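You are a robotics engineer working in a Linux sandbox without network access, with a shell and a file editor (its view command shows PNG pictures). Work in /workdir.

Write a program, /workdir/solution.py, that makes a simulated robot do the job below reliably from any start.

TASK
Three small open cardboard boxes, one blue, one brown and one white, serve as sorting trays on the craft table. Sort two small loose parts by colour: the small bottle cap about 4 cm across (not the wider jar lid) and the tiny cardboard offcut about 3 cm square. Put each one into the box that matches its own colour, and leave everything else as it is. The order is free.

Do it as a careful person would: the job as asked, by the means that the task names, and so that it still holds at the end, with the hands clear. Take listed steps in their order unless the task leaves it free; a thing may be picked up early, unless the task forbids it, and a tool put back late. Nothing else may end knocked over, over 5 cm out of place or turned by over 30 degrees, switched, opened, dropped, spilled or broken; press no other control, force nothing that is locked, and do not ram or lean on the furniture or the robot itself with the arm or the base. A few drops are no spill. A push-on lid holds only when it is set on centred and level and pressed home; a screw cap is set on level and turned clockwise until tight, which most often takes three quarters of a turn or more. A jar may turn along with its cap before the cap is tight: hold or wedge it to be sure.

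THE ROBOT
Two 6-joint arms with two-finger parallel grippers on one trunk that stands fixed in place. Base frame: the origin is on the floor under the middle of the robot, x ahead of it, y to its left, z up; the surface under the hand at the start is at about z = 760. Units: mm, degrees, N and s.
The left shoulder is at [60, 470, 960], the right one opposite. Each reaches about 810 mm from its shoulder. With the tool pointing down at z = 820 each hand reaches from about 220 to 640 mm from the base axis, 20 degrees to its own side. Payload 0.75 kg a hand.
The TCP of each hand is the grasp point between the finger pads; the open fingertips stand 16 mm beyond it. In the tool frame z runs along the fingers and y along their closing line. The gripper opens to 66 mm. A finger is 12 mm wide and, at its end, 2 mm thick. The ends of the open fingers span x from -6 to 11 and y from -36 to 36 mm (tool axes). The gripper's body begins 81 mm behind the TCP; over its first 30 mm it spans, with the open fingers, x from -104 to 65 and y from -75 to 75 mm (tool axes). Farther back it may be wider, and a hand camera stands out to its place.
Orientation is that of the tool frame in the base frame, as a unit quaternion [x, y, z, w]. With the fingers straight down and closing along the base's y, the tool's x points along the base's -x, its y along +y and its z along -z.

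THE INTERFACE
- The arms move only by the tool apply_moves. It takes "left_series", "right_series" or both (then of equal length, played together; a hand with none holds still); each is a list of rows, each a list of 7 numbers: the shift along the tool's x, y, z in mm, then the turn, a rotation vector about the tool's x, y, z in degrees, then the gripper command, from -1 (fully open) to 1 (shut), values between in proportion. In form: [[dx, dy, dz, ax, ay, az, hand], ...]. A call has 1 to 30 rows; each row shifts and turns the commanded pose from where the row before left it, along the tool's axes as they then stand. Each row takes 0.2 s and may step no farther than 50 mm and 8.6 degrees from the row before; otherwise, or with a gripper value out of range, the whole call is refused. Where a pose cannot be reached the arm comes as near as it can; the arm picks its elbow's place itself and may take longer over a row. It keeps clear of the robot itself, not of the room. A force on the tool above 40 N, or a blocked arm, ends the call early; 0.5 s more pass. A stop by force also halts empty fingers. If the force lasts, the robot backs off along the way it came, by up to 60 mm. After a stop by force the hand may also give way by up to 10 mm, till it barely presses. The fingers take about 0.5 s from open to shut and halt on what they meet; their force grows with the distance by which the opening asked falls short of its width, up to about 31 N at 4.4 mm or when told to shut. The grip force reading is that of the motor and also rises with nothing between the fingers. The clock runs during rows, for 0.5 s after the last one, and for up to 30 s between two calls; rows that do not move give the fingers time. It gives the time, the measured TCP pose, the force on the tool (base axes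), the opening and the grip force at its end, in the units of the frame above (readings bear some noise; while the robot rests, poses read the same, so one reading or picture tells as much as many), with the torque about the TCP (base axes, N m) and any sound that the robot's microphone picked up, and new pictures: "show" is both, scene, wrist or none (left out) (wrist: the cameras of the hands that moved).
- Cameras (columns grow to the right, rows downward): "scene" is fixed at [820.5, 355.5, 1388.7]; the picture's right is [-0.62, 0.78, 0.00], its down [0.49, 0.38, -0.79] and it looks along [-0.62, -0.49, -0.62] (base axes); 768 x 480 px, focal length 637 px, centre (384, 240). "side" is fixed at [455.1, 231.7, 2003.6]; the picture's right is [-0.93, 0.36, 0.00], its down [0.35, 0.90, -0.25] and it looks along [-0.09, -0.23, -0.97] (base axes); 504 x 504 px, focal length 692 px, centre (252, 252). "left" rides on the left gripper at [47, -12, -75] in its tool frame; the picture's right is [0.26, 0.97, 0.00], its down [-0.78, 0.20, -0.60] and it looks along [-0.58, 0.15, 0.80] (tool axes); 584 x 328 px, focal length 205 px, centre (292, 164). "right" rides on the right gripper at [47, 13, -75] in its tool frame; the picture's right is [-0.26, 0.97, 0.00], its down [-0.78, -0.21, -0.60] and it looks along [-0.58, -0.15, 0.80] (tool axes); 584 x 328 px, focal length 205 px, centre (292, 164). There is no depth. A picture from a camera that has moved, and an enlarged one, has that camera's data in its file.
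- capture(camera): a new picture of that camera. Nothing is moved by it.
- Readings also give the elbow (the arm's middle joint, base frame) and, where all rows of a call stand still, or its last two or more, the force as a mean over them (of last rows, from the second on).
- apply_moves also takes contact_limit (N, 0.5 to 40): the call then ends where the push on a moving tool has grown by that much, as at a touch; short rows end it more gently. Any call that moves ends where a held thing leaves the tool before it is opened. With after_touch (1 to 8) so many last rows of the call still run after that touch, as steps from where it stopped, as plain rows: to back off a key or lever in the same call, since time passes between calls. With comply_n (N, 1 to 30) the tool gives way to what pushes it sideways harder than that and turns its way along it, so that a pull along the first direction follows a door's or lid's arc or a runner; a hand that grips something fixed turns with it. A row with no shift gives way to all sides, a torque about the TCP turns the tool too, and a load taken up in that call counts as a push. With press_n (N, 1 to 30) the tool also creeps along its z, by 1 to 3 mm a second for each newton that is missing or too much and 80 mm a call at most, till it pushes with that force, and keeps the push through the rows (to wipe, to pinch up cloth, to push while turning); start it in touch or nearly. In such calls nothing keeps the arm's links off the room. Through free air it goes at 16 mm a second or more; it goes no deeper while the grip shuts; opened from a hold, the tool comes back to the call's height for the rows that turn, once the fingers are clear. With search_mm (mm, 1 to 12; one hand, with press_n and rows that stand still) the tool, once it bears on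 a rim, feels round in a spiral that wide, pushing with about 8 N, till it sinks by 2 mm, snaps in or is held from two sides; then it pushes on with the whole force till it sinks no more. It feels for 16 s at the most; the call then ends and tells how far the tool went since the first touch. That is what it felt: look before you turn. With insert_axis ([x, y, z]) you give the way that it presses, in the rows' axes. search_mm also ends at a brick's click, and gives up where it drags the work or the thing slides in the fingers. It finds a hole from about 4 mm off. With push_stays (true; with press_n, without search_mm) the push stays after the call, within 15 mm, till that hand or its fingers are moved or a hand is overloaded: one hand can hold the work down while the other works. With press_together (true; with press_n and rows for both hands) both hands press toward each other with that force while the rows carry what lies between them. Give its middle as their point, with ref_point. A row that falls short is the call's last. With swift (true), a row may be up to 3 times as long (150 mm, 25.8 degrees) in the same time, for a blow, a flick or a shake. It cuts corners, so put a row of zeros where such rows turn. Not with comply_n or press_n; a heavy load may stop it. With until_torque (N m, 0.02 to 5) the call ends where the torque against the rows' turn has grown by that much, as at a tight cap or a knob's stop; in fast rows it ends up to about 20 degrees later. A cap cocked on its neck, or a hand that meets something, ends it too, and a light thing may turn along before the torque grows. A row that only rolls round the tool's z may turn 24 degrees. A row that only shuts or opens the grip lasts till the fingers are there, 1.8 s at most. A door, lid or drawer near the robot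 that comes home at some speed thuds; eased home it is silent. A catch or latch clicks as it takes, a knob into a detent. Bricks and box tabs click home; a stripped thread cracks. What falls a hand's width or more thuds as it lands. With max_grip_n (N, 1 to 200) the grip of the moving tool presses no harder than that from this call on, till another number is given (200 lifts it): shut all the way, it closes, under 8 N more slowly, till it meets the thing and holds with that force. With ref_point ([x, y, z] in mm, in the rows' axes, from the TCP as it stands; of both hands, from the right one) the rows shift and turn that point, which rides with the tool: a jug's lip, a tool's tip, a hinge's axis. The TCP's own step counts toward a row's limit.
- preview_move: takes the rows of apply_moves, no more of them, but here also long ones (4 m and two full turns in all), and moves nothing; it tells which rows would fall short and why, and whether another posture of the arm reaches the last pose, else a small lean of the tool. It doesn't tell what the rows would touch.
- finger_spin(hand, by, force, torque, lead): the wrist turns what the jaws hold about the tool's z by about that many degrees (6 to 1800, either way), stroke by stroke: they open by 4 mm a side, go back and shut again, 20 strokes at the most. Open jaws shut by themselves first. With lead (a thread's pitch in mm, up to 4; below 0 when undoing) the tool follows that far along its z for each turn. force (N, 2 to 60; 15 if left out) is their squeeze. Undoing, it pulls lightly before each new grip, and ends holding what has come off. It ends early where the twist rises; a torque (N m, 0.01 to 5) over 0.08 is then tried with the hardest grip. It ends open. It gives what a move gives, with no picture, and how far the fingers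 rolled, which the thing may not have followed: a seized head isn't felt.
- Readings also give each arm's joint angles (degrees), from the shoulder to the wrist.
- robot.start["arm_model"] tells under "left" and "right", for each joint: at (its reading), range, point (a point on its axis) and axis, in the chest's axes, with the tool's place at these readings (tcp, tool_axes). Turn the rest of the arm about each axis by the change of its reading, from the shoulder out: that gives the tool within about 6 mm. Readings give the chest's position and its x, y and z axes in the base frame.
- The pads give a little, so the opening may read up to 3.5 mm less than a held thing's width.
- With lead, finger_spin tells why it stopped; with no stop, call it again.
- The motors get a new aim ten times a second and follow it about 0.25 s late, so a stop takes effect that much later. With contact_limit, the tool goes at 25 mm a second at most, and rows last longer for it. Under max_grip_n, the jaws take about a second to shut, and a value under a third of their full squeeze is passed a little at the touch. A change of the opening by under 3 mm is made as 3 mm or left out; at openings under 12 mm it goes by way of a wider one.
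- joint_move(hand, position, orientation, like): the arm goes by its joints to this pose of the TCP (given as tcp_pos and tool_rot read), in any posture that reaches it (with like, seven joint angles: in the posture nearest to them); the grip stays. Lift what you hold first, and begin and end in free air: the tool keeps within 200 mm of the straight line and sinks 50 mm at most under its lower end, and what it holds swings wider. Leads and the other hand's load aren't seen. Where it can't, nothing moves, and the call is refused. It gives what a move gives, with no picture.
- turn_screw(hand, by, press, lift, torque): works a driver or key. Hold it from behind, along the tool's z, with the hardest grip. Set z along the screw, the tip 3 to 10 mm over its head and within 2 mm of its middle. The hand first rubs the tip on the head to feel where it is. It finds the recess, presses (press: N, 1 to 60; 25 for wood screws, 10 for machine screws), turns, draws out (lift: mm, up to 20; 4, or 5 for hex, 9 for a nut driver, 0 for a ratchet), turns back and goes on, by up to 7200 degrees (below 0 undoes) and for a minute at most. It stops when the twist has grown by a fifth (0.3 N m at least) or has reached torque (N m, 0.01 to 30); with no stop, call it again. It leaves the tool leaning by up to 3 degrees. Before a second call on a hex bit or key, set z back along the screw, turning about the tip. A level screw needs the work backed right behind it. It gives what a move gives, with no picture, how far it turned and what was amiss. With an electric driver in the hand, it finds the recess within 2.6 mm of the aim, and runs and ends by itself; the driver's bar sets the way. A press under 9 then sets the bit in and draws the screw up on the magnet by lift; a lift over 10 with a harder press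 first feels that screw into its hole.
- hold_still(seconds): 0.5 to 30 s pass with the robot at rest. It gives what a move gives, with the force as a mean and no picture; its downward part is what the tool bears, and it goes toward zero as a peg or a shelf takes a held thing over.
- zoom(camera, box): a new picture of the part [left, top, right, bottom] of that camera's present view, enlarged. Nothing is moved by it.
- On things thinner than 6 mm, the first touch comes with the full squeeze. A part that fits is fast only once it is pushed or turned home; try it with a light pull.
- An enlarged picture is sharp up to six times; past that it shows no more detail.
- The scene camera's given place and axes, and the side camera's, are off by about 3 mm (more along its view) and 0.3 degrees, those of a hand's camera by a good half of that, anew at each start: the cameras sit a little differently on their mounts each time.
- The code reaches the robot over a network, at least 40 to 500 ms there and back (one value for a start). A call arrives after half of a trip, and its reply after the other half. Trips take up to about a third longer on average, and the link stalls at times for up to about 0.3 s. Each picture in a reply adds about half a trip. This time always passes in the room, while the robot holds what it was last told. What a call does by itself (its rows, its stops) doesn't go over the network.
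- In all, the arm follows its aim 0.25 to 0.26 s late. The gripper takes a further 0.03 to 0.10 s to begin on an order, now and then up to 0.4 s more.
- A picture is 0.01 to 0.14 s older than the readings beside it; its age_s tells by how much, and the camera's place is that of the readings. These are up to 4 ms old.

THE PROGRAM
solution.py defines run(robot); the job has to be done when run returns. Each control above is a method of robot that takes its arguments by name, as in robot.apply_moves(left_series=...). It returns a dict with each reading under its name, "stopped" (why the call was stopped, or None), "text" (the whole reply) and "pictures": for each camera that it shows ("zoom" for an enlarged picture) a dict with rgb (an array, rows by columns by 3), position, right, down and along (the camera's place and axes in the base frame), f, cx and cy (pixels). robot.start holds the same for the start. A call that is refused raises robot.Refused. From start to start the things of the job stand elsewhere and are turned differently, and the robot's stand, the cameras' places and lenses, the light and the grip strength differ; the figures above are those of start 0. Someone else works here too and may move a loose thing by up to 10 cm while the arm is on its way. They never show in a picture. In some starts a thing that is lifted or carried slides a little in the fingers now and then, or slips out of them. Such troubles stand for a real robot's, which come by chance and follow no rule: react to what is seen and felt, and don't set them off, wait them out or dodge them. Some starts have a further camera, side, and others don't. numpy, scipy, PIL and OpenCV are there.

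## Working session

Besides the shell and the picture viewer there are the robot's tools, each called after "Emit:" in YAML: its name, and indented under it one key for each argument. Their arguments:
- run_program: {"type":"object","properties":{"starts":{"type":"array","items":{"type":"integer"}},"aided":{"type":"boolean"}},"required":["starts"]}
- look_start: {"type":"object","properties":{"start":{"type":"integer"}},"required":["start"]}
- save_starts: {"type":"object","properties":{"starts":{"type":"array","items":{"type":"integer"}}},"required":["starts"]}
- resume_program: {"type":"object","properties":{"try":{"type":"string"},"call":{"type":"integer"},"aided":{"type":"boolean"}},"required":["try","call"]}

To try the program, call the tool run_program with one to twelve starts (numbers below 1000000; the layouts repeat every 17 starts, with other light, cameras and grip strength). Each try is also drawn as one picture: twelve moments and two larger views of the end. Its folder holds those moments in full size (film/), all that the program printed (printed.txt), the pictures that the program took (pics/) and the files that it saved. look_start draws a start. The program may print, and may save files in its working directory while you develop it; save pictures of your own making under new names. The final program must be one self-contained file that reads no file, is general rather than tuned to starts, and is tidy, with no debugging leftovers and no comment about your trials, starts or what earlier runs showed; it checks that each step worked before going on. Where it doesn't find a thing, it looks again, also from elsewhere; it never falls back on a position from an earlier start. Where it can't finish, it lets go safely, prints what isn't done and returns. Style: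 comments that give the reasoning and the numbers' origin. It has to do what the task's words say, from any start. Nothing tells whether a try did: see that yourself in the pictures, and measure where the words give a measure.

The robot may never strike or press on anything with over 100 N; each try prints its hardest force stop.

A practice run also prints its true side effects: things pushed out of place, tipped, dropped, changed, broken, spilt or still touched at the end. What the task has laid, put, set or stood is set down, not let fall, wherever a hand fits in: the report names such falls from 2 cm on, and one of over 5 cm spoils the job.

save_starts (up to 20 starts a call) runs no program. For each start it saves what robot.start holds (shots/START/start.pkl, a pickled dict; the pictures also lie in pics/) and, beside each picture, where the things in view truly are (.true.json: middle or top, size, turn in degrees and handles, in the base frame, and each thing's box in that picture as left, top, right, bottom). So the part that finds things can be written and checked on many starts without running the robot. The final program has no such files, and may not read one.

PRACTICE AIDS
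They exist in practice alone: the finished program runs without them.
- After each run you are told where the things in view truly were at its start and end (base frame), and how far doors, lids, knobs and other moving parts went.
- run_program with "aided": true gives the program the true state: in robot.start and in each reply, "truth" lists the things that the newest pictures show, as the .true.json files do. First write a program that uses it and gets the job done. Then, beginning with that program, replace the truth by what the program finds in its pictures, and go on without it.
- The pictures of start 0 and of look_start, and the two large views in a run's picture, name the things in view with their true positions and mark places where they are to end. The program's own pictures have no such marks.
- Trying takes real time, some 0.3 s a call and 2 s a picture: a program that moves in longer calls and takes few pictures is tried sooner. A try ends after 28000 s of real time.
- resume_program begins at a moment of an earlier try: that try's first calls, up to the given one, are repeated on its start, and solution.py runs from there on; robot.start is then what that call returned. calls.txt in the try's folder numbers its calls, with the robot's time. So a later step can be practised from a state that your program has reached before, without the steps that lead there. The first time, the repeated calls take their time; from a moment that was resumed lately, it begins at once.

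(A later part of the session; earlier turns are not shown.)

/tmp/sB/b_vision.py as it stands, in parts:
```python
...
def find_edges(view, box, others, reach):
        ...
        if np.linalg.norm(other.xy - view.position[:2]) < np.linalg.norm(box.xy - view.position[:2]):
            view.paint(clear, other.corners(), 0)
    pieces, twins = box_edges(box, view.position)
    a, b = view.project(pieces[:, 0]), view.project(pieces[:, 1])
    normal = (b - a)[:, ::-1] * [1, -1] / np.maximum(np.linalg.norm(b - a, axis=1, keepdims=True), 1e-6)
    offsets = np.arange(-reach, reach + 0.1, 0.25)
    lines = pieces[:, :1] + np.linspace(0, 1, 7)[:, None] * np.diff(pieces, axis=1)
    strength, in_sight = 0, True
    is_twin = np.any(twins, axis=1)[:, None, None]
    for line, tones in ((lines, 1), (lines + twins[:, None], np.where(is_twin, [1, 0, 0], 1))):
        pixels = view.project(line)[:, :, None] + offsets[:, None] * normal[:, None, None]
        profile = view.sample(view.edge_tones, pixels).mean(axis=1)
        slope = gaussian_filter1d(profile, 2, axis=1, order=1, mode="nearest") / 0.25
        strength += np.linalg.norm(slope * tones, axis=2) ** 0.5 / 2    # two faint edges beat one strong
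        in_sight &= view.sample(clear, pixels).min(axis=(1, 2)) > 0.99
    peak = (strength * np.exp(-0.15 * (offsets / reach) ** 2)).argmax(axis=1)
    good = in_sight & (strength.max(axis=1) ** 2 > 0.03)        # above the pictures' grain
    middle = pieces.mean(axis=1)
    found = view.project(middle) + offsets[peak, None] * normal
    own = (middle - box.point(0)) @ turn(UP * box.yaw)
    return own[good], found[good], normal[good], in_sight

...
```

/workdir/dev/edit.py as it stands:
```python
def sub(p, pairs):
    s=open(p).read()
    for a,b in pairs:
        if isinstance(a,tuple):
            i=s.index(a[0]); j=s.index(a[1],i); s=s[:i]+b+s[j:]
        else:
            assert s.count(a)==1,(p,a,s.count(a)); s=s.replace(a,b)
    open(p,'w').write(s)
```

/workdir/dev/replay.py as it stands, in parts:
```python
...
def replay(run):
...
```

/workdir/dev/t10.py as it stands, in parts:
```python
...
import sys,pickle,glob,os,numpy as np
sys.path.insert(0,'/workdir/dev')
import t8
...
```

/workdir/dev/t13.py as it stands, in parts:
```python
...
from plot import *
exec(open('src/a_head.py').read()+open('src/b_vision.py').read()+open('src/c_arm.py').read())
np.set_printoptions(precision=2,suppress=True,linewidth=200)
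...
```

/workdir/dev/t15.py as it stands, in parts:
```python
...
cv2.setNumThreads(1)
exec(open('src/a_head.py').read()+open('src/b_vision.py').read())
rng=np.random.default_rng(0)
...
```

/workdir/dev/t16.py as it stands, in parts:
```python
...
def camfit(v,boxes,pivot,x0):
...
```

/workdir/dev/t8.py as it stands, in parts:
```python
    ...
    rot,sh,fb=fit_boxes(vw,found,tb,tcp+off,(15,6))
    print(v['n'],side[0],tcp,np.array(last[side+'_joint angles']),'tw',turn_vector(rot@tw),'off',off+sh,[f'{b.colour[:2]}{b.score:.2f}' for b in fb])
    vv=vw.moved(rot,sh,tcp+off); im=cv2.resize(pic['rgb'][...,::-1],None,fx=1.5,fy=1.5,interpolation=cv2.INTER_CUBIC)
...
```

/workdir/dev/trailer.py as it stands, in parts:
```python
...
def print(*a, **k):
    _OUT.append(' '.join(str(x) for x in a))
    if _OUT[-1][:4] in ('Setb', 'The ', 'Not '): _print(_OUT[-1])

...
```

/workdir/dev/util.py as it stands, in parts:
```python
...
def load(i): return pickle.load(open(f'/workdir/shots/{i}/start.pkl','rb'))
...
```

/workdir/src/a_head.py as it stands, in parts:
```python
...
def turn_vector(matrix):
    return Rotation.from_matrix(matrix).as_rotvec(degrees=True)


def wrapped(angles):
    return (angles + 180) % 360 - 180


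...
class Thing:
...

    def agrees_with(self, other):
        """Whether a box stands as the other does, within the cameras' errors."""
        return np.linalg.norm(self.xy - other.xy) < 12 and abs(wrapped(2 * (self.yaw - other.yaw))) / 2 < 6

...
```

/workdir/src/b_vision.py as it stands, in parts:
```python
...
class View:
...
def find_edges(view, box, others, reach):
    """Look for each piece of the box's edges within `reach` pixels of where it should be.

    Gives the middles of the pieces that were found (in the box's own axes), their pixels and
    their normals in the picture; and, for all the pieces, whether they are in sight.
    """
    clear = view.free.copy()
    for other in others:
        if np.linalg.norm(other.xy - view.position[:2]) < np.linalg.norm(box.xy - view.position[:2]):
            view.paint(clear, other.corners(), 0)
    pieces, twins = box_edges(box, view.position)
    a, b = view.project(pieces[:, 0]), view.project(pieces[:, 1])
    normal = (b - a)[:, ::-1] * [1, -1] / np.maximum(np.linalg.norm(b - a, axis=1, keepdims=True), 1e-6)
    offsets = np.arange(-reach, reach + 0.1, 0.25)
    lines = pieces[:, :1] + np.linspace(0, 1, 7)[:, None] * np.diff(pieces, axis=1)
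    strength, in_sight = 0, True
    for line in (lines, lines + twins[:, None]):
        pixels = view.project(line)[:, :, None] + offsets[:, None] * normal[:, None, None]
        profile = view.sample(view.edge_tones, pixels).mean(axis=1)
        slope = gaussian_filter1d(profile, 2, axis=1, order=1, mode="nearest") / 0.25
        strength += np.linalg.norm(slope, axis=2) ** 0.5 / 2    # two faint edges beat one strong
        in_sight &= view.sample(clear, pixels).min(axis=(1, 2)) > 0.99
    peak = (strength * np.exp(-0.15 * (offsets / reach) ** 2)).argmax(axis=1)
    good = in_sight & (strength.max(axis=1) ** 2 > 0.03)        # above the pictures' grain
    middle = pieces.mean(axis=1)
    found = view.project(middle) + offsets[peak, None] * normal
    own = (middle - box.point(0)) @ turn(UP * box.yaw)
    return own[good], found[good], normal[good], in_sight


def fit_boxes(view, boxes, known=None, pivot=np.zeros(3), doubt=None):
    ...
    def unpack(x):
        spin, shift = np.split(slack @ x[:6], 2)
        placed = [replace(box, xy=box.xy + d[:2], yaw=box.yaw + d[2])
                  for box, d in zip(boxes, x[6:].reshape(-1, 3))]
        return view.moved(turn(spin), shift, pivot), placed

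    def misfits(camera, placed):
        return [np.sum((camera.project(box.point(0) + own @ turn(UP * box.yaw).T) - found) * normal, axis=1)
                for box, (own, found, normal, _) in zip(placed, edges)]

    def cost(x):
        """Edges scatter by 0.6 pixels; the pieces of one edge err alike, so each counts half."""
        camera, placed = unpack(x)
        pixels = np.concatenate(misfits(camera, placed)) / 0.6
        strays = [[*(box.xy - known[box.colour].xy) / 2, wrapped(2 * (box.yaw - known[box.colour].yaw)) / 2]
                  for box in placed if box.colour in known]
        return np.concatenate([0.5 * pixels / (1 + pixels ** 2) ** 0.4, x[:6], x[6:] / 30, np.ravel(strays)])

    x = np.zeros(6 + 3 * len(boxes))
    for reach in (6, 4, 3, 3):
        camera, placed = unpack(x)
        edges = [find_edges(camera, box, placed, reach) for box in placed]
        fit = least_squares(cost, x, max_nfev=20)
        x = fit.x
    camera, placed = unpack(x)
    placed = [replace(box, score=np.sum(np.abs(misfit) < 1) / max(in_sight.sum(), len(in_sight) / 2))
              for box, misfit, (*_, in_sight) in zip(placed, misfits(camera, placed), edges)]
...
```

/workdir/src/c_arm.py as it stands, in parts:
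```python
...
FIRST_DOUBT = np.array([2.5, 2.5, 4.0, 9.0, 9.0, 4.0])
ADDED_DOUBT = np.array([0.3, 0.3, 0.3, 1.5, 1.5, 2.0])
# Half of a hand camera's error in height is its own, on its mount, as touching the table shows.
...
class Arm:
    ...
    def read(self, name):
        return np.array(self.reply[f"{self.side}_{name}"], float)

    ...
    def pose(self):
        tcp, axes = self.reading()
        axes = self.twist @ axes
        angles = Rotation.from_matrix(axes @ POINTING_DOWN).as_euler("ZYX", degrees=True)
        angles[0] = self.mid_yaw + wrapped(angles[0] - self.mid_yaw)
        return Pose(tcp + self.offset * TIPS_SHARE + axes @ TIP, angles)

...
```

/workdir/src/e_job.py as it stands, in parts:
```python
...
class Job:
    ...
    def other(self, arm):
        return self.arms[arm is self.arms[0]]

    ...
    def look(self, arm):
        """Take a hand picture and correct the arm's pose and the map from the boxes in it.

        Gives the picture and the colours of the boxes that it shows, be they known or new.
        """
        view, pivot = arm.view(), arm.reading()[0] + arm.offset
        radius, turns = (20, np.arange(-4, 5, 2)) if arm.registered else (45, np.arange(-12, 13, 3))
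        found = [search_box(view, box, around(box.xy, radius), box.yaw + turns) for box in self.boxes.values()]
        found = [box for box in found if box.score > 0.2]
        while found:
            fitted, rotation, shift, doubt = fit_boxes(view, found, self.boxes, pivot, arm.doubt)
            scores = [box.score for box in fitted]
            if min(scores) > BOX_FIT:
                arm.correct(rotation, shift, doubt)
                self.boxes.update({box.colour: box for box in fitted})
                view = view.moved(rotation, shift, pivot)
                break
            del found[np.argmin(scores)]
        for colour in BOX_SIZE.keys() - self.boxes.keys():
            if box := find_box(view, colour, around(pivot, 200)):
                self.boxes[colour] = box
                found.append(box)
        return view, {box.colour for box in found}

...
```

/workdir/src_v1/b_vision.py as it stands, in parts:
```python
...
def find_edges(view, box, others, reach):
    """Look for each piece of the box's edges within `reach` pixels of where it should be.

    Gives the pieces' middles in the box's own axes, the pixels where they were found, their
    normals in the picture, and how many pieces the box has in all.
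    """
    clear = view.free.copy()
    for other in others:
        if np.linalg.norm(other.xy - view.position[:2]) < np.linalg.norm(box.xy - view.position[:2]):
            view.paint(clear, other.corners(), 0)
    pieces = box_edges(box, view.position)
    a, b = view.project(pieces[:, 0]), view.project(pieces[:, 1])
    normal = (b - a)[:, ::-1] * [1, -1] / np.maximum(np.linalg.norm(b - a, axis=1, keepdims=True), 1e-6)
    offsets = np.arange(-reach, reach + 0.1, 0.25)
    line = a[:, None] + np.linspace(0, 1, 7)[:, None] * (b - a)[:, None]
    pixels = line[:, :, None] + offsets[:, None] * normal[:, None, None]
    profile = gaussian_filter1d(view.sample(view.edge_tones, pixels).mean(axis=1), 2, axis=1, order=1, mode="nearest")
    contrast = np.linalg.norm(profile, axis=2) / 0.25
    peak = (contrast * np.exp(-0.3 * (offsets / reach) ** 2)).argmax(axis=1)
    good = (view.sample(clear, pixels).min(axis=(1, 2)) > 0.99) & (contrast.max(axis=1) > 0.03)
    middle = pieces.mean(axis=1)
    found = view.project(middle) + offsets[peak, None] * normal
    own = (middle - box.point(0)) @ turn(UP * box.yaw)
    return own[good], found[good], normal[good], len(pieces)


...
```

View /tmp/a.png

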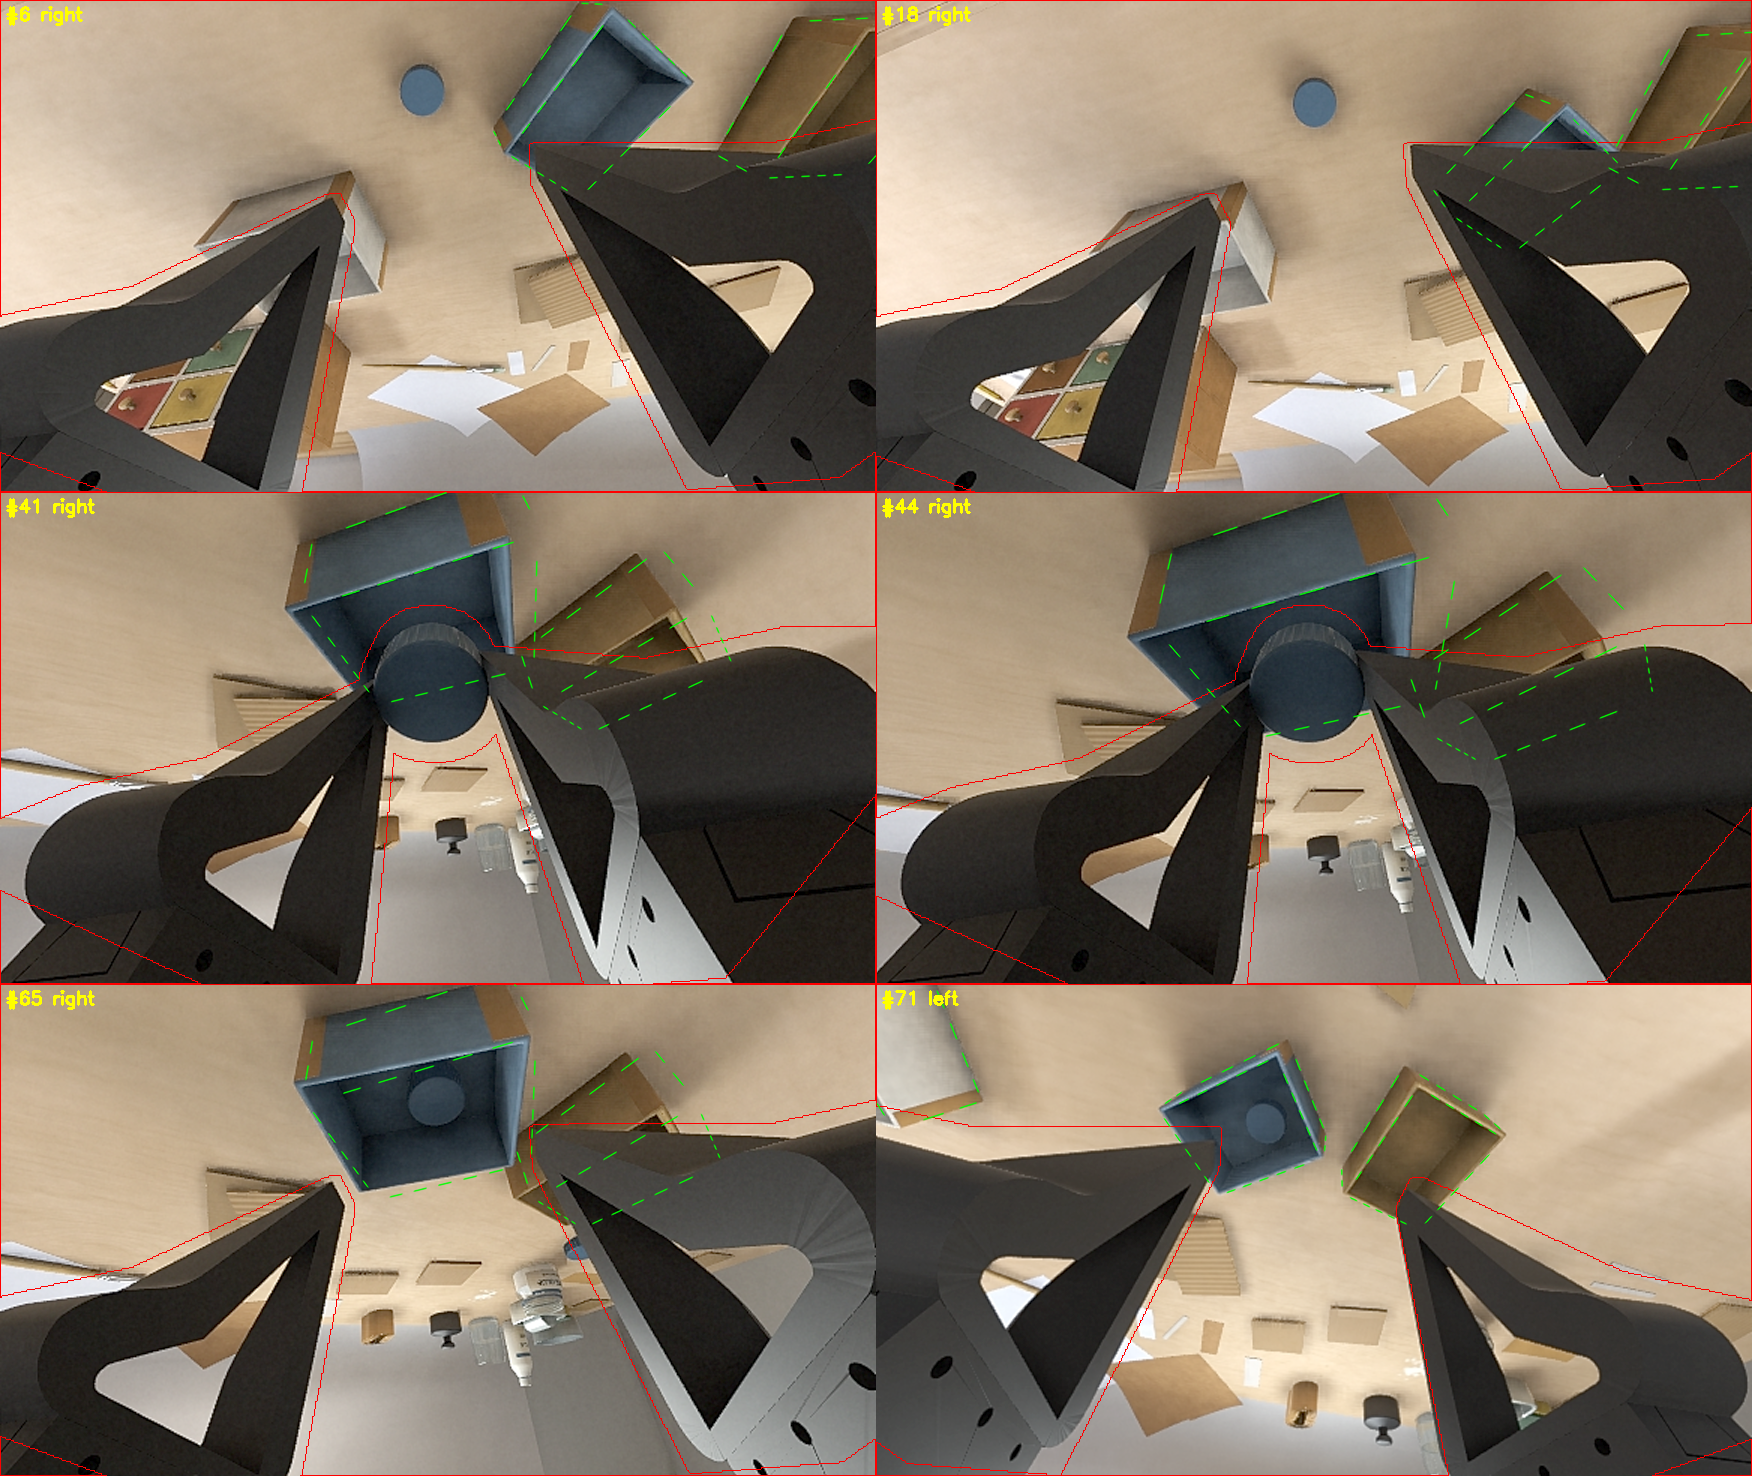

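```bash
cd /workdir && python3 - <<'E'
import pickle,glob,numpy as np
from scipy.spatial.transform import Rotation as Ro
np.set_printoptions(precision=1,suppress=True,linewidth=200)
D=[]
for run in sorted(glob.glob('/workdir/runs/*/camfit.pkl')):
    R=[r for r in pickle.load(open(run,'rb')) if r['good']>=0.8*r['of'] and r['good']>=18 and r['sd'][3:].max()<2.2]
    for a in R:
        for b in R:
            if a['side']==b['side'] and a['n']<b['n']:
                s=a['side']; dp=np.linalg.norm(np.subtract(a['rep'][s+'_tcp_pos'],b['rep'][s+'_tcp_pos']))
                da=np.degrees((Ro.from_quat(a['rep'][s+'_tool_rot']).inv()*Ro.from_quat(b['rep'][s+'_tool_rot'])).magnitude())
                D.append([dp,da,*(b['x']-a['x'])])
                if np.linalg.norm((b['x']-a['x'])[3:5])>7: print(run.split('/')[3],s,a['n'],b['n'],a['pose']['tip'].round(),a['pose']['angles'].round(),b['pose']['tip'].round(),b['pose']['angles'].round(),b['x']-a['x'])
D=np.array(D)
for lo,hi in((0,20),(20,60),(60,150),(150,500)):
    for al,ah in((0,5),(5,30),(30,200)):
        m=(D[:,0]>=lo)&(D[:,0]<hi)&(D[:,1]>=al)&(D[:,1]<ah)
        if m.sum()>2: print((lo,hi),(al,ah),m.sum(),'rms',np.sqrt((D[m,2:]**2).mean(0)),'max',abs(D[m,2:]).max(0))
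E
```

```text
011_start12 left 90 108 [411.  31. 825.] [-57.  -4.   0.] [389. 113. 868.] [46.  0.  3.] [-2.6  1.4 -0.7  0.5 10.9 -1.6]
011_start12 left 90 131 [411.  31. 825.] [-57.  -4.   0.] [382. 120. 862.] [46.  0.  4.] [-0.7  4.  -0.5  6.4  5.6  6.2]
011_start12 left 96 108 [411.  30. 783.] [-57.  -3.  -0.] [389. 113. 868.] [46.  0.  3.] [-2.7  1.5 -0.5  1.8 11.4 -1.6]
011_start12 left 96 131 [411.  30. 783.] [-57.  -3.  -0.] [382. 120. 862.] [46.  0.  4.] [-0.8  4.  -0.3  7.7  6.2  6.1]
011_start12 left 108 131 [389. 113. 868.] [46.  0.  3.] [382. 120. 862.] [46.  0.  4.] [ 1.9  2.6  0.2  5.9 -5.2  7.8]
011_start3 left 60 108 [308.  86. 863.] [-150.   29.   -0.] [427.  99. 858.] [-13.   2.   1.] [ 0.6  1.2 -0.7 -3.7  7.9 -3.7]
011_start3 left 83 108 [420. 104. 863.] [-13.   1.   0.] [427.  99. 858.] [-13.   2.   1.] [-1.2 -3.  -0.9 -2.2  7.  -7.7]
012_start5 left 49 70 [446.  21. 863.] [-42. -16.   0.] [460.  26. 860.] [-39. -20. -16.] [ 0.8 -3.4  1.1 -9.1  4.7  9.4]
012_start5 left 60 70 [451.  18. 864.] [-221.   20.   -4.] [460.  26. 860.] [-39. -20. -16.] [ 1.4 -2.7  0.9 -7.9  6.3 12.6]
012_start5 left 70 120 [460.  26. 860.] [-39. -20. -16.] [407. 164. 864.] [4. 1. 0.] [-0.6  4.3 -1.3  7.9 -4.7 -6.2]
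012_start5 left 70 126 [460.  26. 860.] [-39. -20. -16.] [410. 163. 823.] [4. 0. 0.] [-0.7  4.4 -1.6  7.5 -4.9 -6.5]
012_start5 left 70 143 [460.  26. 860.] [-39. -20. -16.] [411. 166. 863.] [4. 1. 1.] [ 0.1  3.8 -1.3  7.6 -6.1 -5.8]
(0, 20) (0, 5) 19 rms [0.6 1.2 0.3 1.8 2.2 2.6] max [1.9 3.  0.9 5.9 7.  7.8]
(20, 60) (0, 5) 27 rms [0.5 0.5 0.4 0.8 1.2 0.6] max [1.2 1.  1.1 1.5 4.  2.1]
(20, 60) (5, 30) 11 rms [0.4 0.2 0.4 0.6 0.8 1.3] max [0.6 0.5 0.6 1.  1.2 1.9]
(60, 150) (0, 5) 3 rms [0.1 0.2 0.6 1.2 2.8 1.1] max [0.2 0.2 0.8 1.5 4.3 1.8]
(60, 150) (5, 30) 14 rms [0.6 0.3 0.8 0.9 1.  0.8] max [1.2 0.9 1.1 1.8 1.8 1.6]
(60, 150) (30, 200) 40 rms [1.2 2.  0.6 3.  3.6 3.2] max [ 2.7  4.4  1.6  7.9 11.4  6.8]
(150, 500) (0, 5) 10 rms [0.3 0.5 0.5 1.3 1.  0.9] max [0.6 1.2 0.8 3.2 1.7 1.4]
(150, 500) (5, 30) 3 rms [1.1 0.8 1.6 1.  2.4 0.8] max [1.6 1.1 2.2 1.4 2.9 1.3]
(150, 500) (30, 200) 12 rms [1.2 1.2 0.5 1.4 2.  1. ] max [2.2 2.8 1.  2.5 3.5 2. ]
```

```bash
cd /workdir && cat > dev/t19.py <<'E'
import sys; sys.path.insert(0,'dev')
import replay as P
from replay import *
sb,fb=P.search_box,P.fit_boxes
def s2(v,b,*a):
    r=sb(v,b,*a)
    if v.focal<300: print('   search',b.colour,b.xy,round(b.yaw,1),'->',r.xy,round(r.yaw,1),round(r.score,2))
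    return r
def f2(v,*a):
    r=fb(v,*a)
    if v.focal<300: print('   fit',[(b.colour,b.xy,round(b.yaw,1),round(b.score,2)) for b in r[0]],turn_vector(r[1]),r[2])
    return r
P.search_box,P.fit_boxes=s2,f2
lk=Job.look
def l2(s,a): print('look',a.side,a.pose.tip,a.read('joint angles')); return lk(s,a)
Job.look=l2
replay(sys.argv[1])
E
python3 dev/t19.py runs/012_start6 | head -50
```

```text
look right [ 357.3 -147.   939.7] [47.1 18.1  0.  85.6  0.  76.3 46.9]
   search blue [410.5 -35.4] 135.5 -> [395.5 -45.4] 135.5 0.51
   search brown [452.9 149.1] 167.8 -> [422.9 104.1] 173.8 0.16
   fit [('blue', array([410.1, -35.7]), np.float64(135.4), np.float64(1.0))] [ 0.8 -2.8  0.3] [ 6.9  5.7 -0.4]
   search white None 0.0 -> [ 453.3 -259.5] 175.0 0.29
look right [ 371.3 -147.5  864.7] [45.1 24.5  0.  90.8  1.8 67.1 44.4]
   search blue [410.1 -35.7] 135.4 -> [415.1 -35.7] 135.4 0.29
   search brown [452.9 149.1] 167.8 -> [452.9 149.1] 167.8 0.0
   fit [('blue', array([411.2, -35.6]), np.float64(135.3), np.float64(0.71))] [-0.3 -1.2  0.2] [-4.4  0.7 -0.9]
   search white None 0.0 -> [ 449.8 -275.1] 65.0 0.2
look right [ 360.6 -147.3  941.3] [45.2 19.3  0.  83.5  2.6 80.4 45.1]
   search brown [452.9 149.1] 167.8 -> [447.9 129.1] 171.8 0.04
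   search blue [471.1   7.1] 132.8 -> [451.1  -5.4] 136.8 0.13
   search white None 0.0 -> [ 451.6 -259.8] 175.0 0.32
look right [ 369.3 -148.9  862.3] [44.2 25.1  0.  90.2  2.7 68.1 63.9]
   search brown [452.9 149.1] 167.8 -> [452.9 149.1] 167.8 0.0
   search blue [471.1   7.1] 132.8 -> [458.6  24.6] 128.8 0.07
   search white None 0.0 -> [ 470.1 -297.5] 90.0 0.43
   fit [('white', array([ 470.2, -297.9]), np.float64(89.3), np.float64(0.94))] [0. 0. 0.] [0. 0. 0.]
look right [ 371.5 -149.9  821.9] [43.8 29.   0.  92.3  3.1 62.2 63.1]
   search brown [452.9 149.1] 167.8 -> [452.9 149.1] 167.8 0.0
   search blue [471.1   7.1] 132.8 -> [451.1 -12.9] 136.8 0.0
   search white [ 470.2 -297.9] 89.3 -> [ 467.7 -297.9] 89.3 0.38
   fit [('white', array([ 470.3, -298.2]), np.float64(89.2), np.float64(0.88))] [-0.1  0.1  0.1] [ 0.3  0.6 -0.2]
look right [ 374.3 -149.6  783.5] [43.8 32.8  0.  94.   2.6 55.9 62.9]
   search brown [452.9 149.1] 167.8 -> [452.9 149.1] 167.8 0.0
   search blue [471.1   7.1] 132.8 -> [473.6 -10.4] 128.8 0.0
   search white [ 470.3 -298.2] 89.2 -> [ 475.3 -298.2] 93.2 0.03
look right [444.8 -16.2 863.3] [49.9 37.   0.  71.9 -1.4 49.8  9.1]
   search brown [452.9 149.1] 167.8 -> [457.9 134.1] 171.8 0.12
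   search blue [471.1   7.1] 132.8 -> [476.1  -2.9] 132.8 0.45
   search white [ 470.3 -298.2] 89.2 -> [ 470.3 -298.2] 89.2 0.0
   fit [('blue', array([470.9,   6.6]), np.float64(133.1), np.float64(0.56))] [-0.   0.3 -0.2] [0.4 1.  1.2]
look right [456.5  -8.  831.3] [49.1 42.3  0.  68.9  0.  47.9  6.5]
   search brown [452.9 149.1] 167.8 -> [455.4 129.1] 171.8 0.0
   search blue [470.9   6.6] 133.1 -> [475.9  -0.9] 133.1 0.28
   search white [ 470.3 -298.2] 89.2 -> [ 470.3 -298.2] 89.2 0.0
   fit [('blue', array([470.8,   7.6]), np.float64(133.1), np.float64(0.64))] [-0.   0.2  0. ] [ 0.3 -1.4  0.9]
look right [442.9 -15.5 864.7] [49.8 36.8  0.  72.4 -0.3 49.5  7.6]
   search brown [452.9 149.1] 167.8 -> [457.9 129.1] 169.8 0.14
   search blue [470.8   7.6] 133.1 -> [470.8   0.1] 129.1 0.68
   search white [ 470.3 -298.2] 89.2 -> [ 470.3 -298.2] 89.2 0.0
   fit [('blue', array([471.3,   5.6]), np.float64(132.5), np.float64(0.52))] [ 0.2 -0.1  0.3] [-1.3  2.   1.3]
look left [431.1  43.6 938.6] [48.8 32.4  0.  64.2 -0.4 67.8 47.6]
   search brown [452.9 149.1] 167.8 -> [460.4 146.6] 167.8 0.61
   search blue [464.1  11. ] 127.0 -> [469.1   8.5] 127.0 0.9
   search white [ 470.3 -298.2] 89.2 -> [ 470.3 -295.7] 89.2 0.25
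   fit [('brown', array([453.2, 148.9]), np.float64(168.0), np.float64(1.0)), ('blue', array([464.1,  11.1]), np.float64(127.0), np.float64(0.97)), ('white', array([ 470.1, -298.3]), np.float64(89.5), np.float64(0.56))] [-0.7  1.8  0.5] [-2.7  4.3  2.3]
look left [411.   61.9 941.9] [49.8 37.5  0.  53.7 -1.9 84.6 49. ]
   search brown [453.2 148.9] 168.0 -> [450.7 148.9] 170.0 0.66
```

```bash
cd /workdir && python3 - <<'E'
import sys; sys.path.insert(0,'dev')
from edit import sub
sub('src/b_vision.py',[
(('    def cost(x):','    x = np.zeros(6 + 3'),'''    def cost(x):
        """Edges scatter by 0.6 pixels; the pieces of one edge err alike, so each counts half.

        Large misfits count less than squared: an edge may be a wrong one, a box may be nudged.
        """
        camera, placed = unpack(x)
        pixels = np.concatenate(misfits(camera, placed)) / 0.6
        strays = np.ravel([[*(box.xy - known[box.colour].xy) / 2, box.turned_from(known[box.colour])]
                           for box in placed if box.colour in known])
        return np.concatenate([0.5 * pixels / (1 + pixels ** 2) ** 0.4,
                               strays / (1 + strays ** 2 / 2) ** 0.25, x[:6], x[6:] / 30])

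'''),
])
sub('src/a_head.py',[
('''    def agrees_with(self, other):''','''    def turned_from(self, other):
        """By how much a box is turned against the other; half a turn leaves it the same."""
        return wrapped(2 * (self.yaw - other.yaw)) / 2

    def agrees_with(self, other):'''),
('abs(wrapped(2 * (self.yaw - other.yaw))) / 2 < 6','abs(self.turned_from(other)) < 4'),
])
sub('src/c_arm.py',[('[0.3, 0.3, 0.3, 1.5, 1.5, 2.0]','[0.4, 0.4, 0.4, 4.0, 4.0, 2.0]')])
sub('src/e_job.py',[('(20, np.arange(-4, 5, 2))','(25, np.arange(-6, 7, 2))')])
E
python3 dev/replay.py -v $(cat /tmp/runs) > /tmp/v2.out; tail -2 /tmp/v2.out; grep -E "MISS|FALSE|misses|lacks" /tmp/v2.out; cat > dev/big.py <<'E'
import re,numpy as np,sys
for l in open(sys.argv[1]):
    m=re.search(r' rel \[(.*)\]',l)
    if m and l[0]=='0' and np.linalg.norm(np.array(m[1].split(),float))>3.5: print(l,end='')
    elif l[0]=='0' and ']' in l and not re.search(r'(bl|br|wh)\d',l) and float(l.split('[')[1].split(']')[0].split()[2])>850: print('   NONE',l,end='')
E
python3 dev/big.py /tmp/v2.out; grep "012_start6" /tmp/v2.out | head -10
```

```text
{'looks': 247, 'miss': 2, 'false': 0, 'late': 0, 'lost': 0, 't': 45} seen 292 score 0.857 0.64
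rel cap [1.6 2.  2.9 4.3] offcut [2.6 4.4 5.  5.6] yaw [0.3 0.6 0.9 1.1] jump x10 [ 1.5  1.4  1.1 11.8 13.4  6.5]
009_start0 #24 r [500. -25. 864.][  5. -28.  -0.] [-0.4  3.5 -2.8  2.9 -1.6  0.4]  MISS
012_start5 #120 l [408. 160. 859.][ 4. -2.  2.] [ 5.2 -3.2 -2.6 -3.3  6.4 -9.9]  MISS
   NONE 009_start0 #7 r [ 368. -154.  863.][-0.  0. -0.] [-0.4  3.5 -2.8  2.9 -1.6  0.4] 
   NONE 009_start0 #24 r [500. -25. 864.][  5. -28.  -0.] [-0.4  3.5 -2.8  2.9 -1.6  0.4]  MISS
   NONE 009_start0 #52 r [513. -13. 867.][  5. -33.   4.] [-0.3  3.3 -3.1  0.2  0.6  0.9] 
   NONE 009_start0 #56 r [508. -50. 940.][ -0. -17.  17.] [-0.3  3.3 -3.1  0.2  0.6  0.9] 
   NONE 009_start0 #69 r [ 454. -306.  944.][ 0. -0.  0.] [ 0.6  3.1 -3.4  2.5  0.4  3.7] 
   NONE 009_start0 #74 r [286. -80. 942.][ 0. -0.  0.] [ 0.7  3.2 -3.3  1.8 -3.1  4.3] 
   NONE 009_start0 #80 r [ 541. -114.  941.][ -0. -16.  13.] [ 1.2  3.  -2.9  3.1 -3.3  3.7] 
009_start14 #28 r [521. -47. 830.][-77.   7.  16.] [ 0.  -0.2 -1.3 -1.4  1.6 -1. ] bl1.00 wh0.79 rel [1.3 4.1]
   NONE 009_start4 #72 l [286. 118. 867.][30. -1. -1.] [-0.1 -0.4  0.5 -3.   2.1 -1.1] 
009_start4 #100 l [465.  75. 820.][21. -1. -4.] [-0.4  0.5  0.5  2.9  3.3 -0.4] br0.64 rel [-2.6 -2.8]
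011_start1 #78 l [431. 167. 865.][ 2.  0. -0.] [-0.   0.5  3.  -2.6 -1.5 -0.3] br1.00 rel [ 0.5 -3.7]
   NONE 011_start12 #67 l [582. 378. 866.][ 0.  0. -0.] [-0.3 -2.6 -1.2 13.2  2.6  2.4] 
   NONE 011_start12 #72 l [569. 379. 941.][0. 0. 0.] [-0.3 -2.6 -1.2 13.2  2.6  2.4] 
011_start12 #108 l [391. 113. 865.][46. -1.  4.] [ 1.8 -2.7 -1.8 13.8 -0.3 -6.2] br1.00 rel [3.3 3.2]
011_start12 #114 l [386. 119. 821.][46. -1.  5.] [ 1.7 -2.6 -1.9 13.7 -0.2 -6.1] br1.00 rel [3.5 3. ]
   NONE 011_start13 #7 r [ 365. -163.  863.][ 0. -0. -0.] [-2.  -2.7  2.9 -3.3 -7.8 -0.1] 
   NONE 011_start3 #57 l [324. 144. 866.][120.  20.  -0.] [ 2.3 -1.2 -2.5  4.2  5.9  0. ] 
   NONE 011_start5 #61 r [ 611. -376.  940.][ -0. -12.   3.] [ 0.6  0.4 -2.1 -7.   2.3 -1. ] 
   NONE 011_start5 #65 r [ 638. -371.  938.][ -0. -20.   4.] [ 0.3  0.3 -2.2 -7.2  1.1 -1.6] 
011_start5 #92 l [406. 161. 861.][ 3.  0. -0.] [ 4.3 -0.4 -3.4 -3.5  8.  -3.8] br0.89 rel [4.6 0.4]
011_start5 #95 l [410. 163. 821.][ 4. -0. -0.] [ 4.3 -0.5 -3.5 -3.9  8.1 -3.9] br1.00 rel [ 5.6 -0.1]
012_start15 #77 l [458. 147. 827.][23. -0. -0.] [-2.4  0.9 -3.5 -6.1 -6.5 -1.1] br1.00 rel [ 3.7 -0.6]
   NONE 012_start5 #120 l [408. 160. 859.][ 4. -2.  2.] [ 5.2 -3.2 -2.6 -3.3  6.4 -9.9]  MISS
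   NONE 012_start5 #147 r [ 611. -375.  938.][ -0. -12.   3.] [-0.2  0.1 -2.4 -7.   2.3 -1.4] 
   NONE 012_start5 #151 r [ 608. -372.  938.][ -0. -11.   3.] [-0.1  0.1 -2.2 -7.3  2.3 -0.7] 
   NONE 012_start6 #18 r [ 360. -148.  941.][-0.  0.  0.] [ 0.6 -3.7  0.4  2.3  6.  -1.3] 
012_start8 #102 l [535.  75. 863.][121.  24.  -1.] [-1.   1.8 -0.6 -1.2  2.  -0.6] br1.00 rel [-1.3  4.4]
012_start8 #106 l [541.  64. 827.][121.  24.  -0.] [-1.   1.8 -0.6 -1.7  2.1  0. ] br1.00 rel [-2.5  4.5]
012_start6 #6 r [ 365. -141.  939.][ 1. -3.  1.] [ 0.8 -2.8  0.3  6.9  5.7 -0.4] bl1.00
012_start6 #8 r [ 367. -147.  864.][ 0. -1.  0.] [ 0.6 -3.7  0.4  2.3  6.  -1.3] bl0.71
012_start6 #18 r [ 360. -148.  941.][-0.  0.  0.] [ 0.6 -3.7  0.4  2.3  6.  -1.3] 
012_start6 #21 r [ 369. -149.  862.][-20.   0.  -0.] [ 0.6 -3.7  0.4  2.3  6.  -1.3] wh0.94
012_start6 #27 r [ 370. -149.  822.][-21.   1.  -0.] [ 0.6 -3.8  0.4  1.4  7.3 -0.9] wh0.94
012_start6 #30 r [ 373. -149.  784.][-20.  -0.   0.] [ 0.6 -3.8  0.4  1.4  7.3 -0.9] 
012_start6 #41 r [438.  -9. 865.][ 42. -24.  -0.] [ 0.5 -3.7  0.2 -4.2 14.3  1.6] bl0.88 rel [0.1 1.6]
012_start6 #44 r [448.  -2. 833.][ 43. -24.   0.] [ 0.4 -3.7  0.2 -5.  13.6  2.1] bl0.87 rel [-0.5  0.9]
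012_start6 #65 r [440. -12. 866.][ 43. -24.   0.] [ 0.3 -4.   0.4  0.4 10.5  2.3] bl0.56
012_start6 #69 l [428.  48. 940.][  0.  -9. -12.] [-0.7  1.9  0.3 -2.8  4.3  2.2] bl0.97 br1.00 wh0.62
```

```bash
cd /workdir && python3 dev/t19.py runs/009_start0 | sed -n 1,30p;  python3 dev/t19.py runs/012_start5 | grep -A4 "look left \[40[0-9]" | head -12; python3 dev/ov.py runs/009_start0 /tmp/a.png 5 7 24 52
```

```text
look right [ 450.2 -303.4  939.9] [22.9 15.5  0.  89.5  0.  75.  22.5]
   search blue [542.5 -21.4] 94.5 -> [515.  -66.4] 97.5 0.16
   search brown [494.  105.5] 75.0 -> [494.  105.5] 75.0 0.0
   search white [ 467.6 -304.4] 89.9 -> [ 470.1 -301.9] 92.9 0.76
   fit [('white', array([ 467.5, -304.3]), np.float64(90.0), np.float64(0.8))] [-0.4  3.5 -2.8] [ 2.9 -1.6  0.4]
look right [ 368.3 -153.6  863.2] [46.9 22.1  0.  95.  -2.8 60.5 45.8]
   search blue [542.5 -21.4] 94.5 -> [517.5 -36.4] 100.5 0.09
   search brown [494.  105.5] 75.0 -> [494.  105.5] 75.0 0.0
   search white [ 467.5 -304.3] 90.0 -> [ 462.5 -294.3] 92.0 0.16
look right [ 369.  -152.4  824.7] [47.  25.8  0.  97.4 -3.  54.2 45.7]
   search blue [542.5 -21.4] 94.5 -> [522.5 -38.9] 100.5 0.01
   search brown [494.  105.5] 75.0 -> [494.  105.5] 75.0 0.0
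   search white [ 467.5 -304.3] 90.0 -> [ 452.5 -281.8] 84.0 0.07
look right [ 371.4 -153.   785.4] [46.5 30.2  0.  98.8 -2.8 48.1 45.2]
   search blue [542.5 -21.4] 94.5 -> [535.  -43.9] 90.5 0.0
   search brown [494.  105.5] 75.0 -> [494.  105.5] 75.0 0.0
   search white [ 467.5 -304.3] 90.0 -> [ 487.5 -281.8] 84.0 0.03
look right [499.6 -25.3 863.8] [ 52.8  45.2   0.   60.1 -27.2  54.9  57.3]
   search blue [542.5 -21.4] 94.5 -> [542.5 -23.9] 96.5 0.35
   search brown [494.  105.5] 75.0 -> [489.  88.] 75.0 0.27
   search white [ 467.5 -304.3] 90.0 -> [ 492.5 -301.8] 88.0 0.01
   fit [('blue', array([543.1, -21.9]), np.float64(94.3), np.float64(0.53)), ('brown', array([493.7, 105. ]), np.float64(75.1), np.float64(0.44))] [ 1.4 -0.4 -0. ] [-2.1  1.6  1.6]
   fit [('blue', array([542.9, -21.9]), np.float64(94.4), np.float64(0.44))] [-0.6 -0.3  0.2] [-2.4  4.1  0.4]
look right [516.7 -22.9 834.1] [ 51.6  50.3   0.   56.3 -27.3  53.1  56.8]
   search blue [542.5 -21.4] 94.5 -> [525.  -26.4] 90.5 0.24
   search brown [494.  105.5] 75.0 -> [494.  98.] 77.0 0.22
   search white [ 467.5 -304.3] 90.0 -> [ 472.5 -299.3] 88.0 0.0
   fit [('blue', array([543. , -21.7]), np.float64(94.6), np.float64(0.79)), ('brown', array([494. , 105.3]), np.float64(75.1), np.float64(0.36))] [ 0.7 -0.2 -0.4] [-3.2  1.5  0.9]
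   fit [('blue', array([542.9, -21.8]), np.float64(94.8), np.float64(0.71))] [ 0.1 -0.1 -0.3] [-2.7  2.1  0.5]
look right [513.3 -12.5 867.2] [ 52.   45.    0.   61.9 -29.7  47.2  58.4]
look left [408.4 160.2 858.6] [40.4 28.7  0.  83.9  3.7 66.8 45.7]
   search brown [408.8 160.3] 93.4 -> [413.8 160.3] 97.4 0.39
   search white [ 412.9 -149.3] 89.6 -> [ 412.9 -149.3] 89.6 0.0
   search blue [465.5   3.8] 49.1 -> [440.5  18.8] 55.1 0.11
   fit [('brown', array([409.4, 160.3]), np.float64(93.7), np.float64(0.5))] [-0.   0.3 -0.2] [-3.6 -0.5  2. ]
```

View /tmp/a.png

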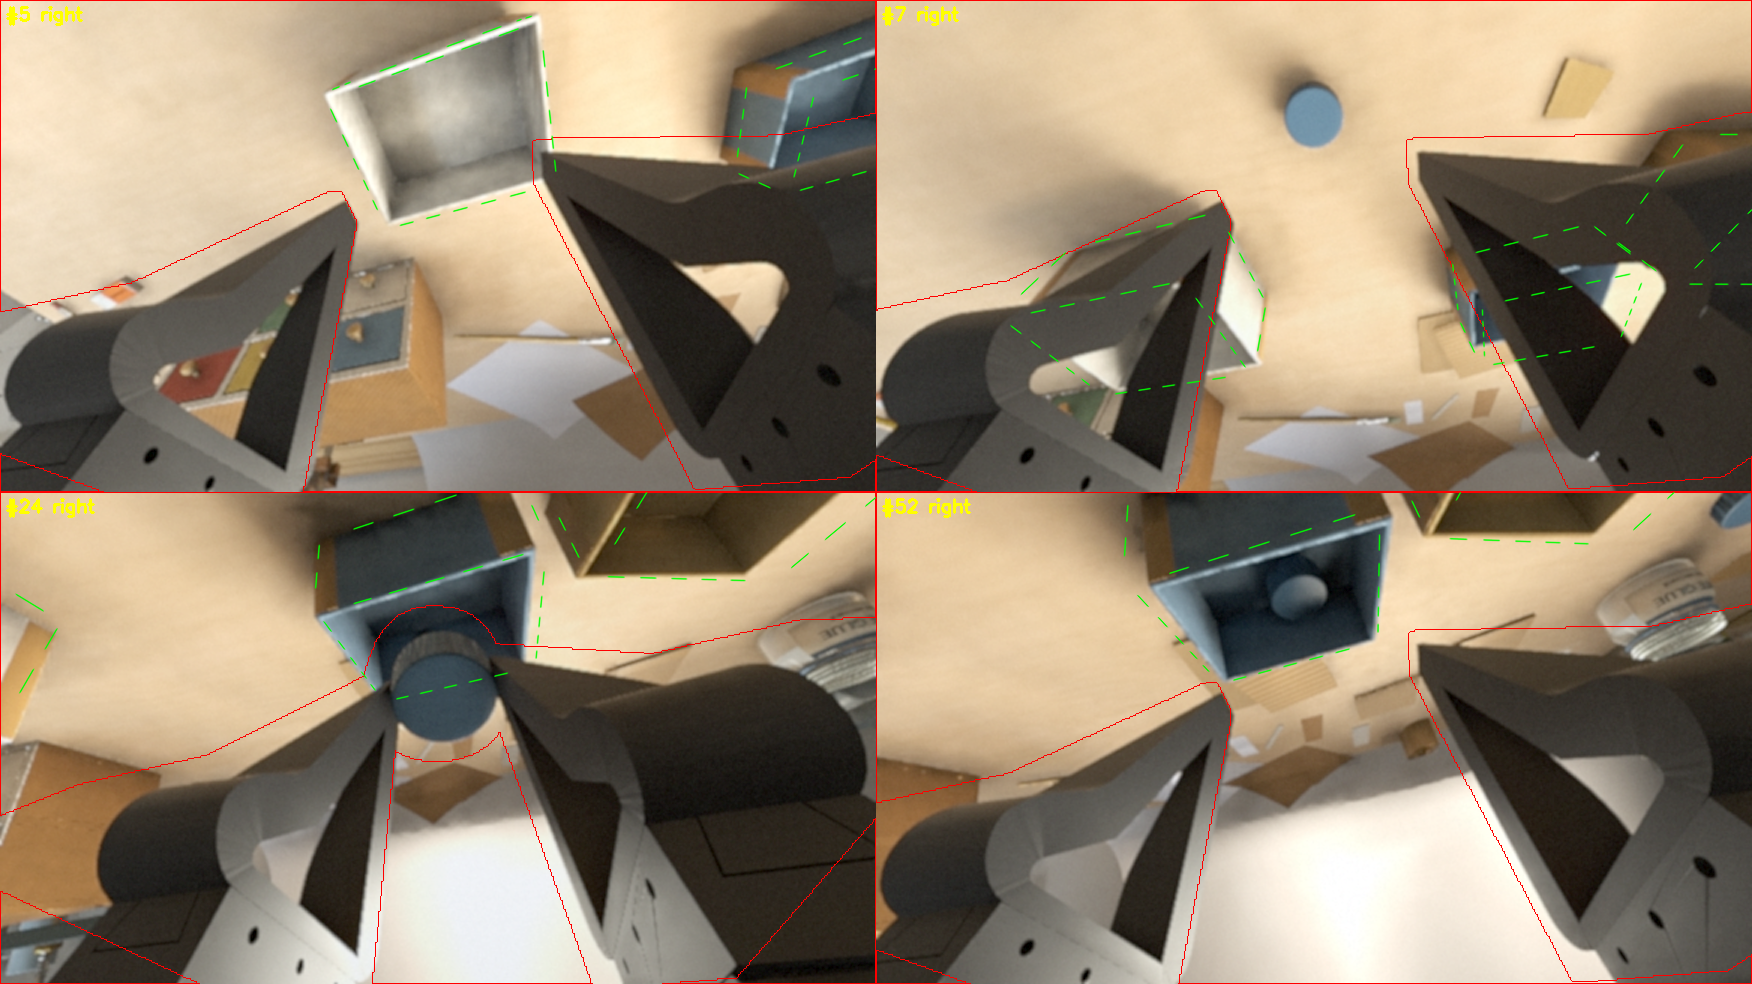

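```bash
cd /workdir && for v in 1 2 3; do rm -rf /tmp/s$v; cp -r src /tmp/s$v; done; python3 - <<'E'
import sys; sys.path.insert(0,'/workdir/dev')
from edit import sub
# colour counts at the far line only, and extra
sub('/tmp/s1/b_vision.py',[
('''    for line in (lines, lines + twins[:, None]):''','''    is_twin = np.any(twins, axis=1)[:, None, None]
    for line, tones in ((lines, np.where(is_twin, [1, 3, 3], 1)), (lines + twins[:, None], np.where(is_twin, [1, 0, 0], 1))):'''),
('np.linalg.norm(slope, axis=2) ** 0.5 / 2','np.linalg.norm(slope * tones, axis=2) ** 0.5 / 2'),
])
# linear sum
sub('/tmp/s2/b_vision.py',[
('''    for line in (lines, lines + twins[:, None]):''','''    is_twin = np.any(twins, axis=1)[:, None, None]
    for line, tones in ((lines, np.where(is_twin, [1, 2, 2], 1)), (lines + twins[:, None], np.where(is_twin, [0.6, 0, 0], 1))):'''),
('np.linalg.norm(slope, axis=2) ** 0.5 / 2','np.linalg.norm(slope * tones, axis=2) / 2'),
('(strength.max(axis=1) ** 2 > 0.03)','(strength.max(axis=1) > 0.03)'),
('np.exp(-0.15 *','np.exp(-0.3 *'),
])
# root tones (less bias to the dark side)
sub('/tmp/s3/b_vision.py',[
('''    for line in (lines, lines + twins[:, None]):''','''    is_twin = np.any(twins, axis=1)[:, None, None]
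    for line, tones in ((lines, np.where(is_twin, [1, 3, 3], 1)), (lines + twins[:, None], np.where(is_twin, [1, 0, 0], 1))):'''),
('np.linalg.norm(slope, axis=2) ** 0.5 / 2','(np.linalg.norm(slope * tones, axis=2) * np.exp(0.5 * profile[..., 0])) ** 0.5 / 2'),
('** 2 > 0.03)','** 2 > 0.02)'),
])
E
for v in 1 2 3; do SRC=/tmp/s$v python3 dev/replay.py -v $(cat /tmp/runs) > /tmp/s$v.out; echo == $v; tail -2 /tmp/s$v.out; grep -E "MISS|FALSE|misses|lacks" /tmp/s$v.out; done
```

```text
== 1
{'looks': 247, 'miss': 0, 'false': 0, 'late': 0, 'lost': 1, 't': 41} seen 303 score 0.853 0.64
rel cap [ 1.7  2.4  3.9 21.6] offcut [2.2 3.5 4.6 5.7] yaw [0.3 0.7 1.  1.3] jump x10 [ 1.4  1.4  1.1 11.8 12.8  6.1]
011_start13 #3 survey lacks ['brown']
== 2
{'looks': 247, 'miss': 3, 'false': 0, 'late': 0, 'lost': 3, 't': 65} seen 302 score 0.866 0.68
rel cap [1.9 2.6 4.4 6.5] offcut [2.3 4.2 5.4 6.1] yaw [0.3 0.7 0.9 1.1] jump x10 [ 1.5  1.4  1.1 12.3 12.4  6.9]
009_start0 #27 r [509. -23. 836.][  3. -32.   2.] [ 1.9 -0.1 -2.9 -5.4 -1.9  4.1]  MISS
011_start13 #25 r [431. -44. 867.][-18.   3.   6.] [-2.2 -0.2  4.5  1.6 -9.2  3. ]  MISS
011_start13 #29 r [437. -45. 829.][-17.   3.   8.] [-2.2 -0.2  4.5  1.6 -9.2  3. ]  MISS
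011_start5 #3 survey lacks ['brown']
012_start5 #3 survey lacks ['brown']
012_start5 #21 survey lacks ['brown']
== 3
{'looks': 247, 'miss': 0, 'false': 0, 'late': 0, 'lost': 0, 't': 60} seen 309 score 0.863 0.66
rel cap [1.6 2.6 5.7 7. ] offcut [2.3 4.1 4.7 5.6] yaw [0.4 0.6 1.1 1.2] jump x10 [ 1.3  1.4  1.  10.9 12.5  5.8]
```

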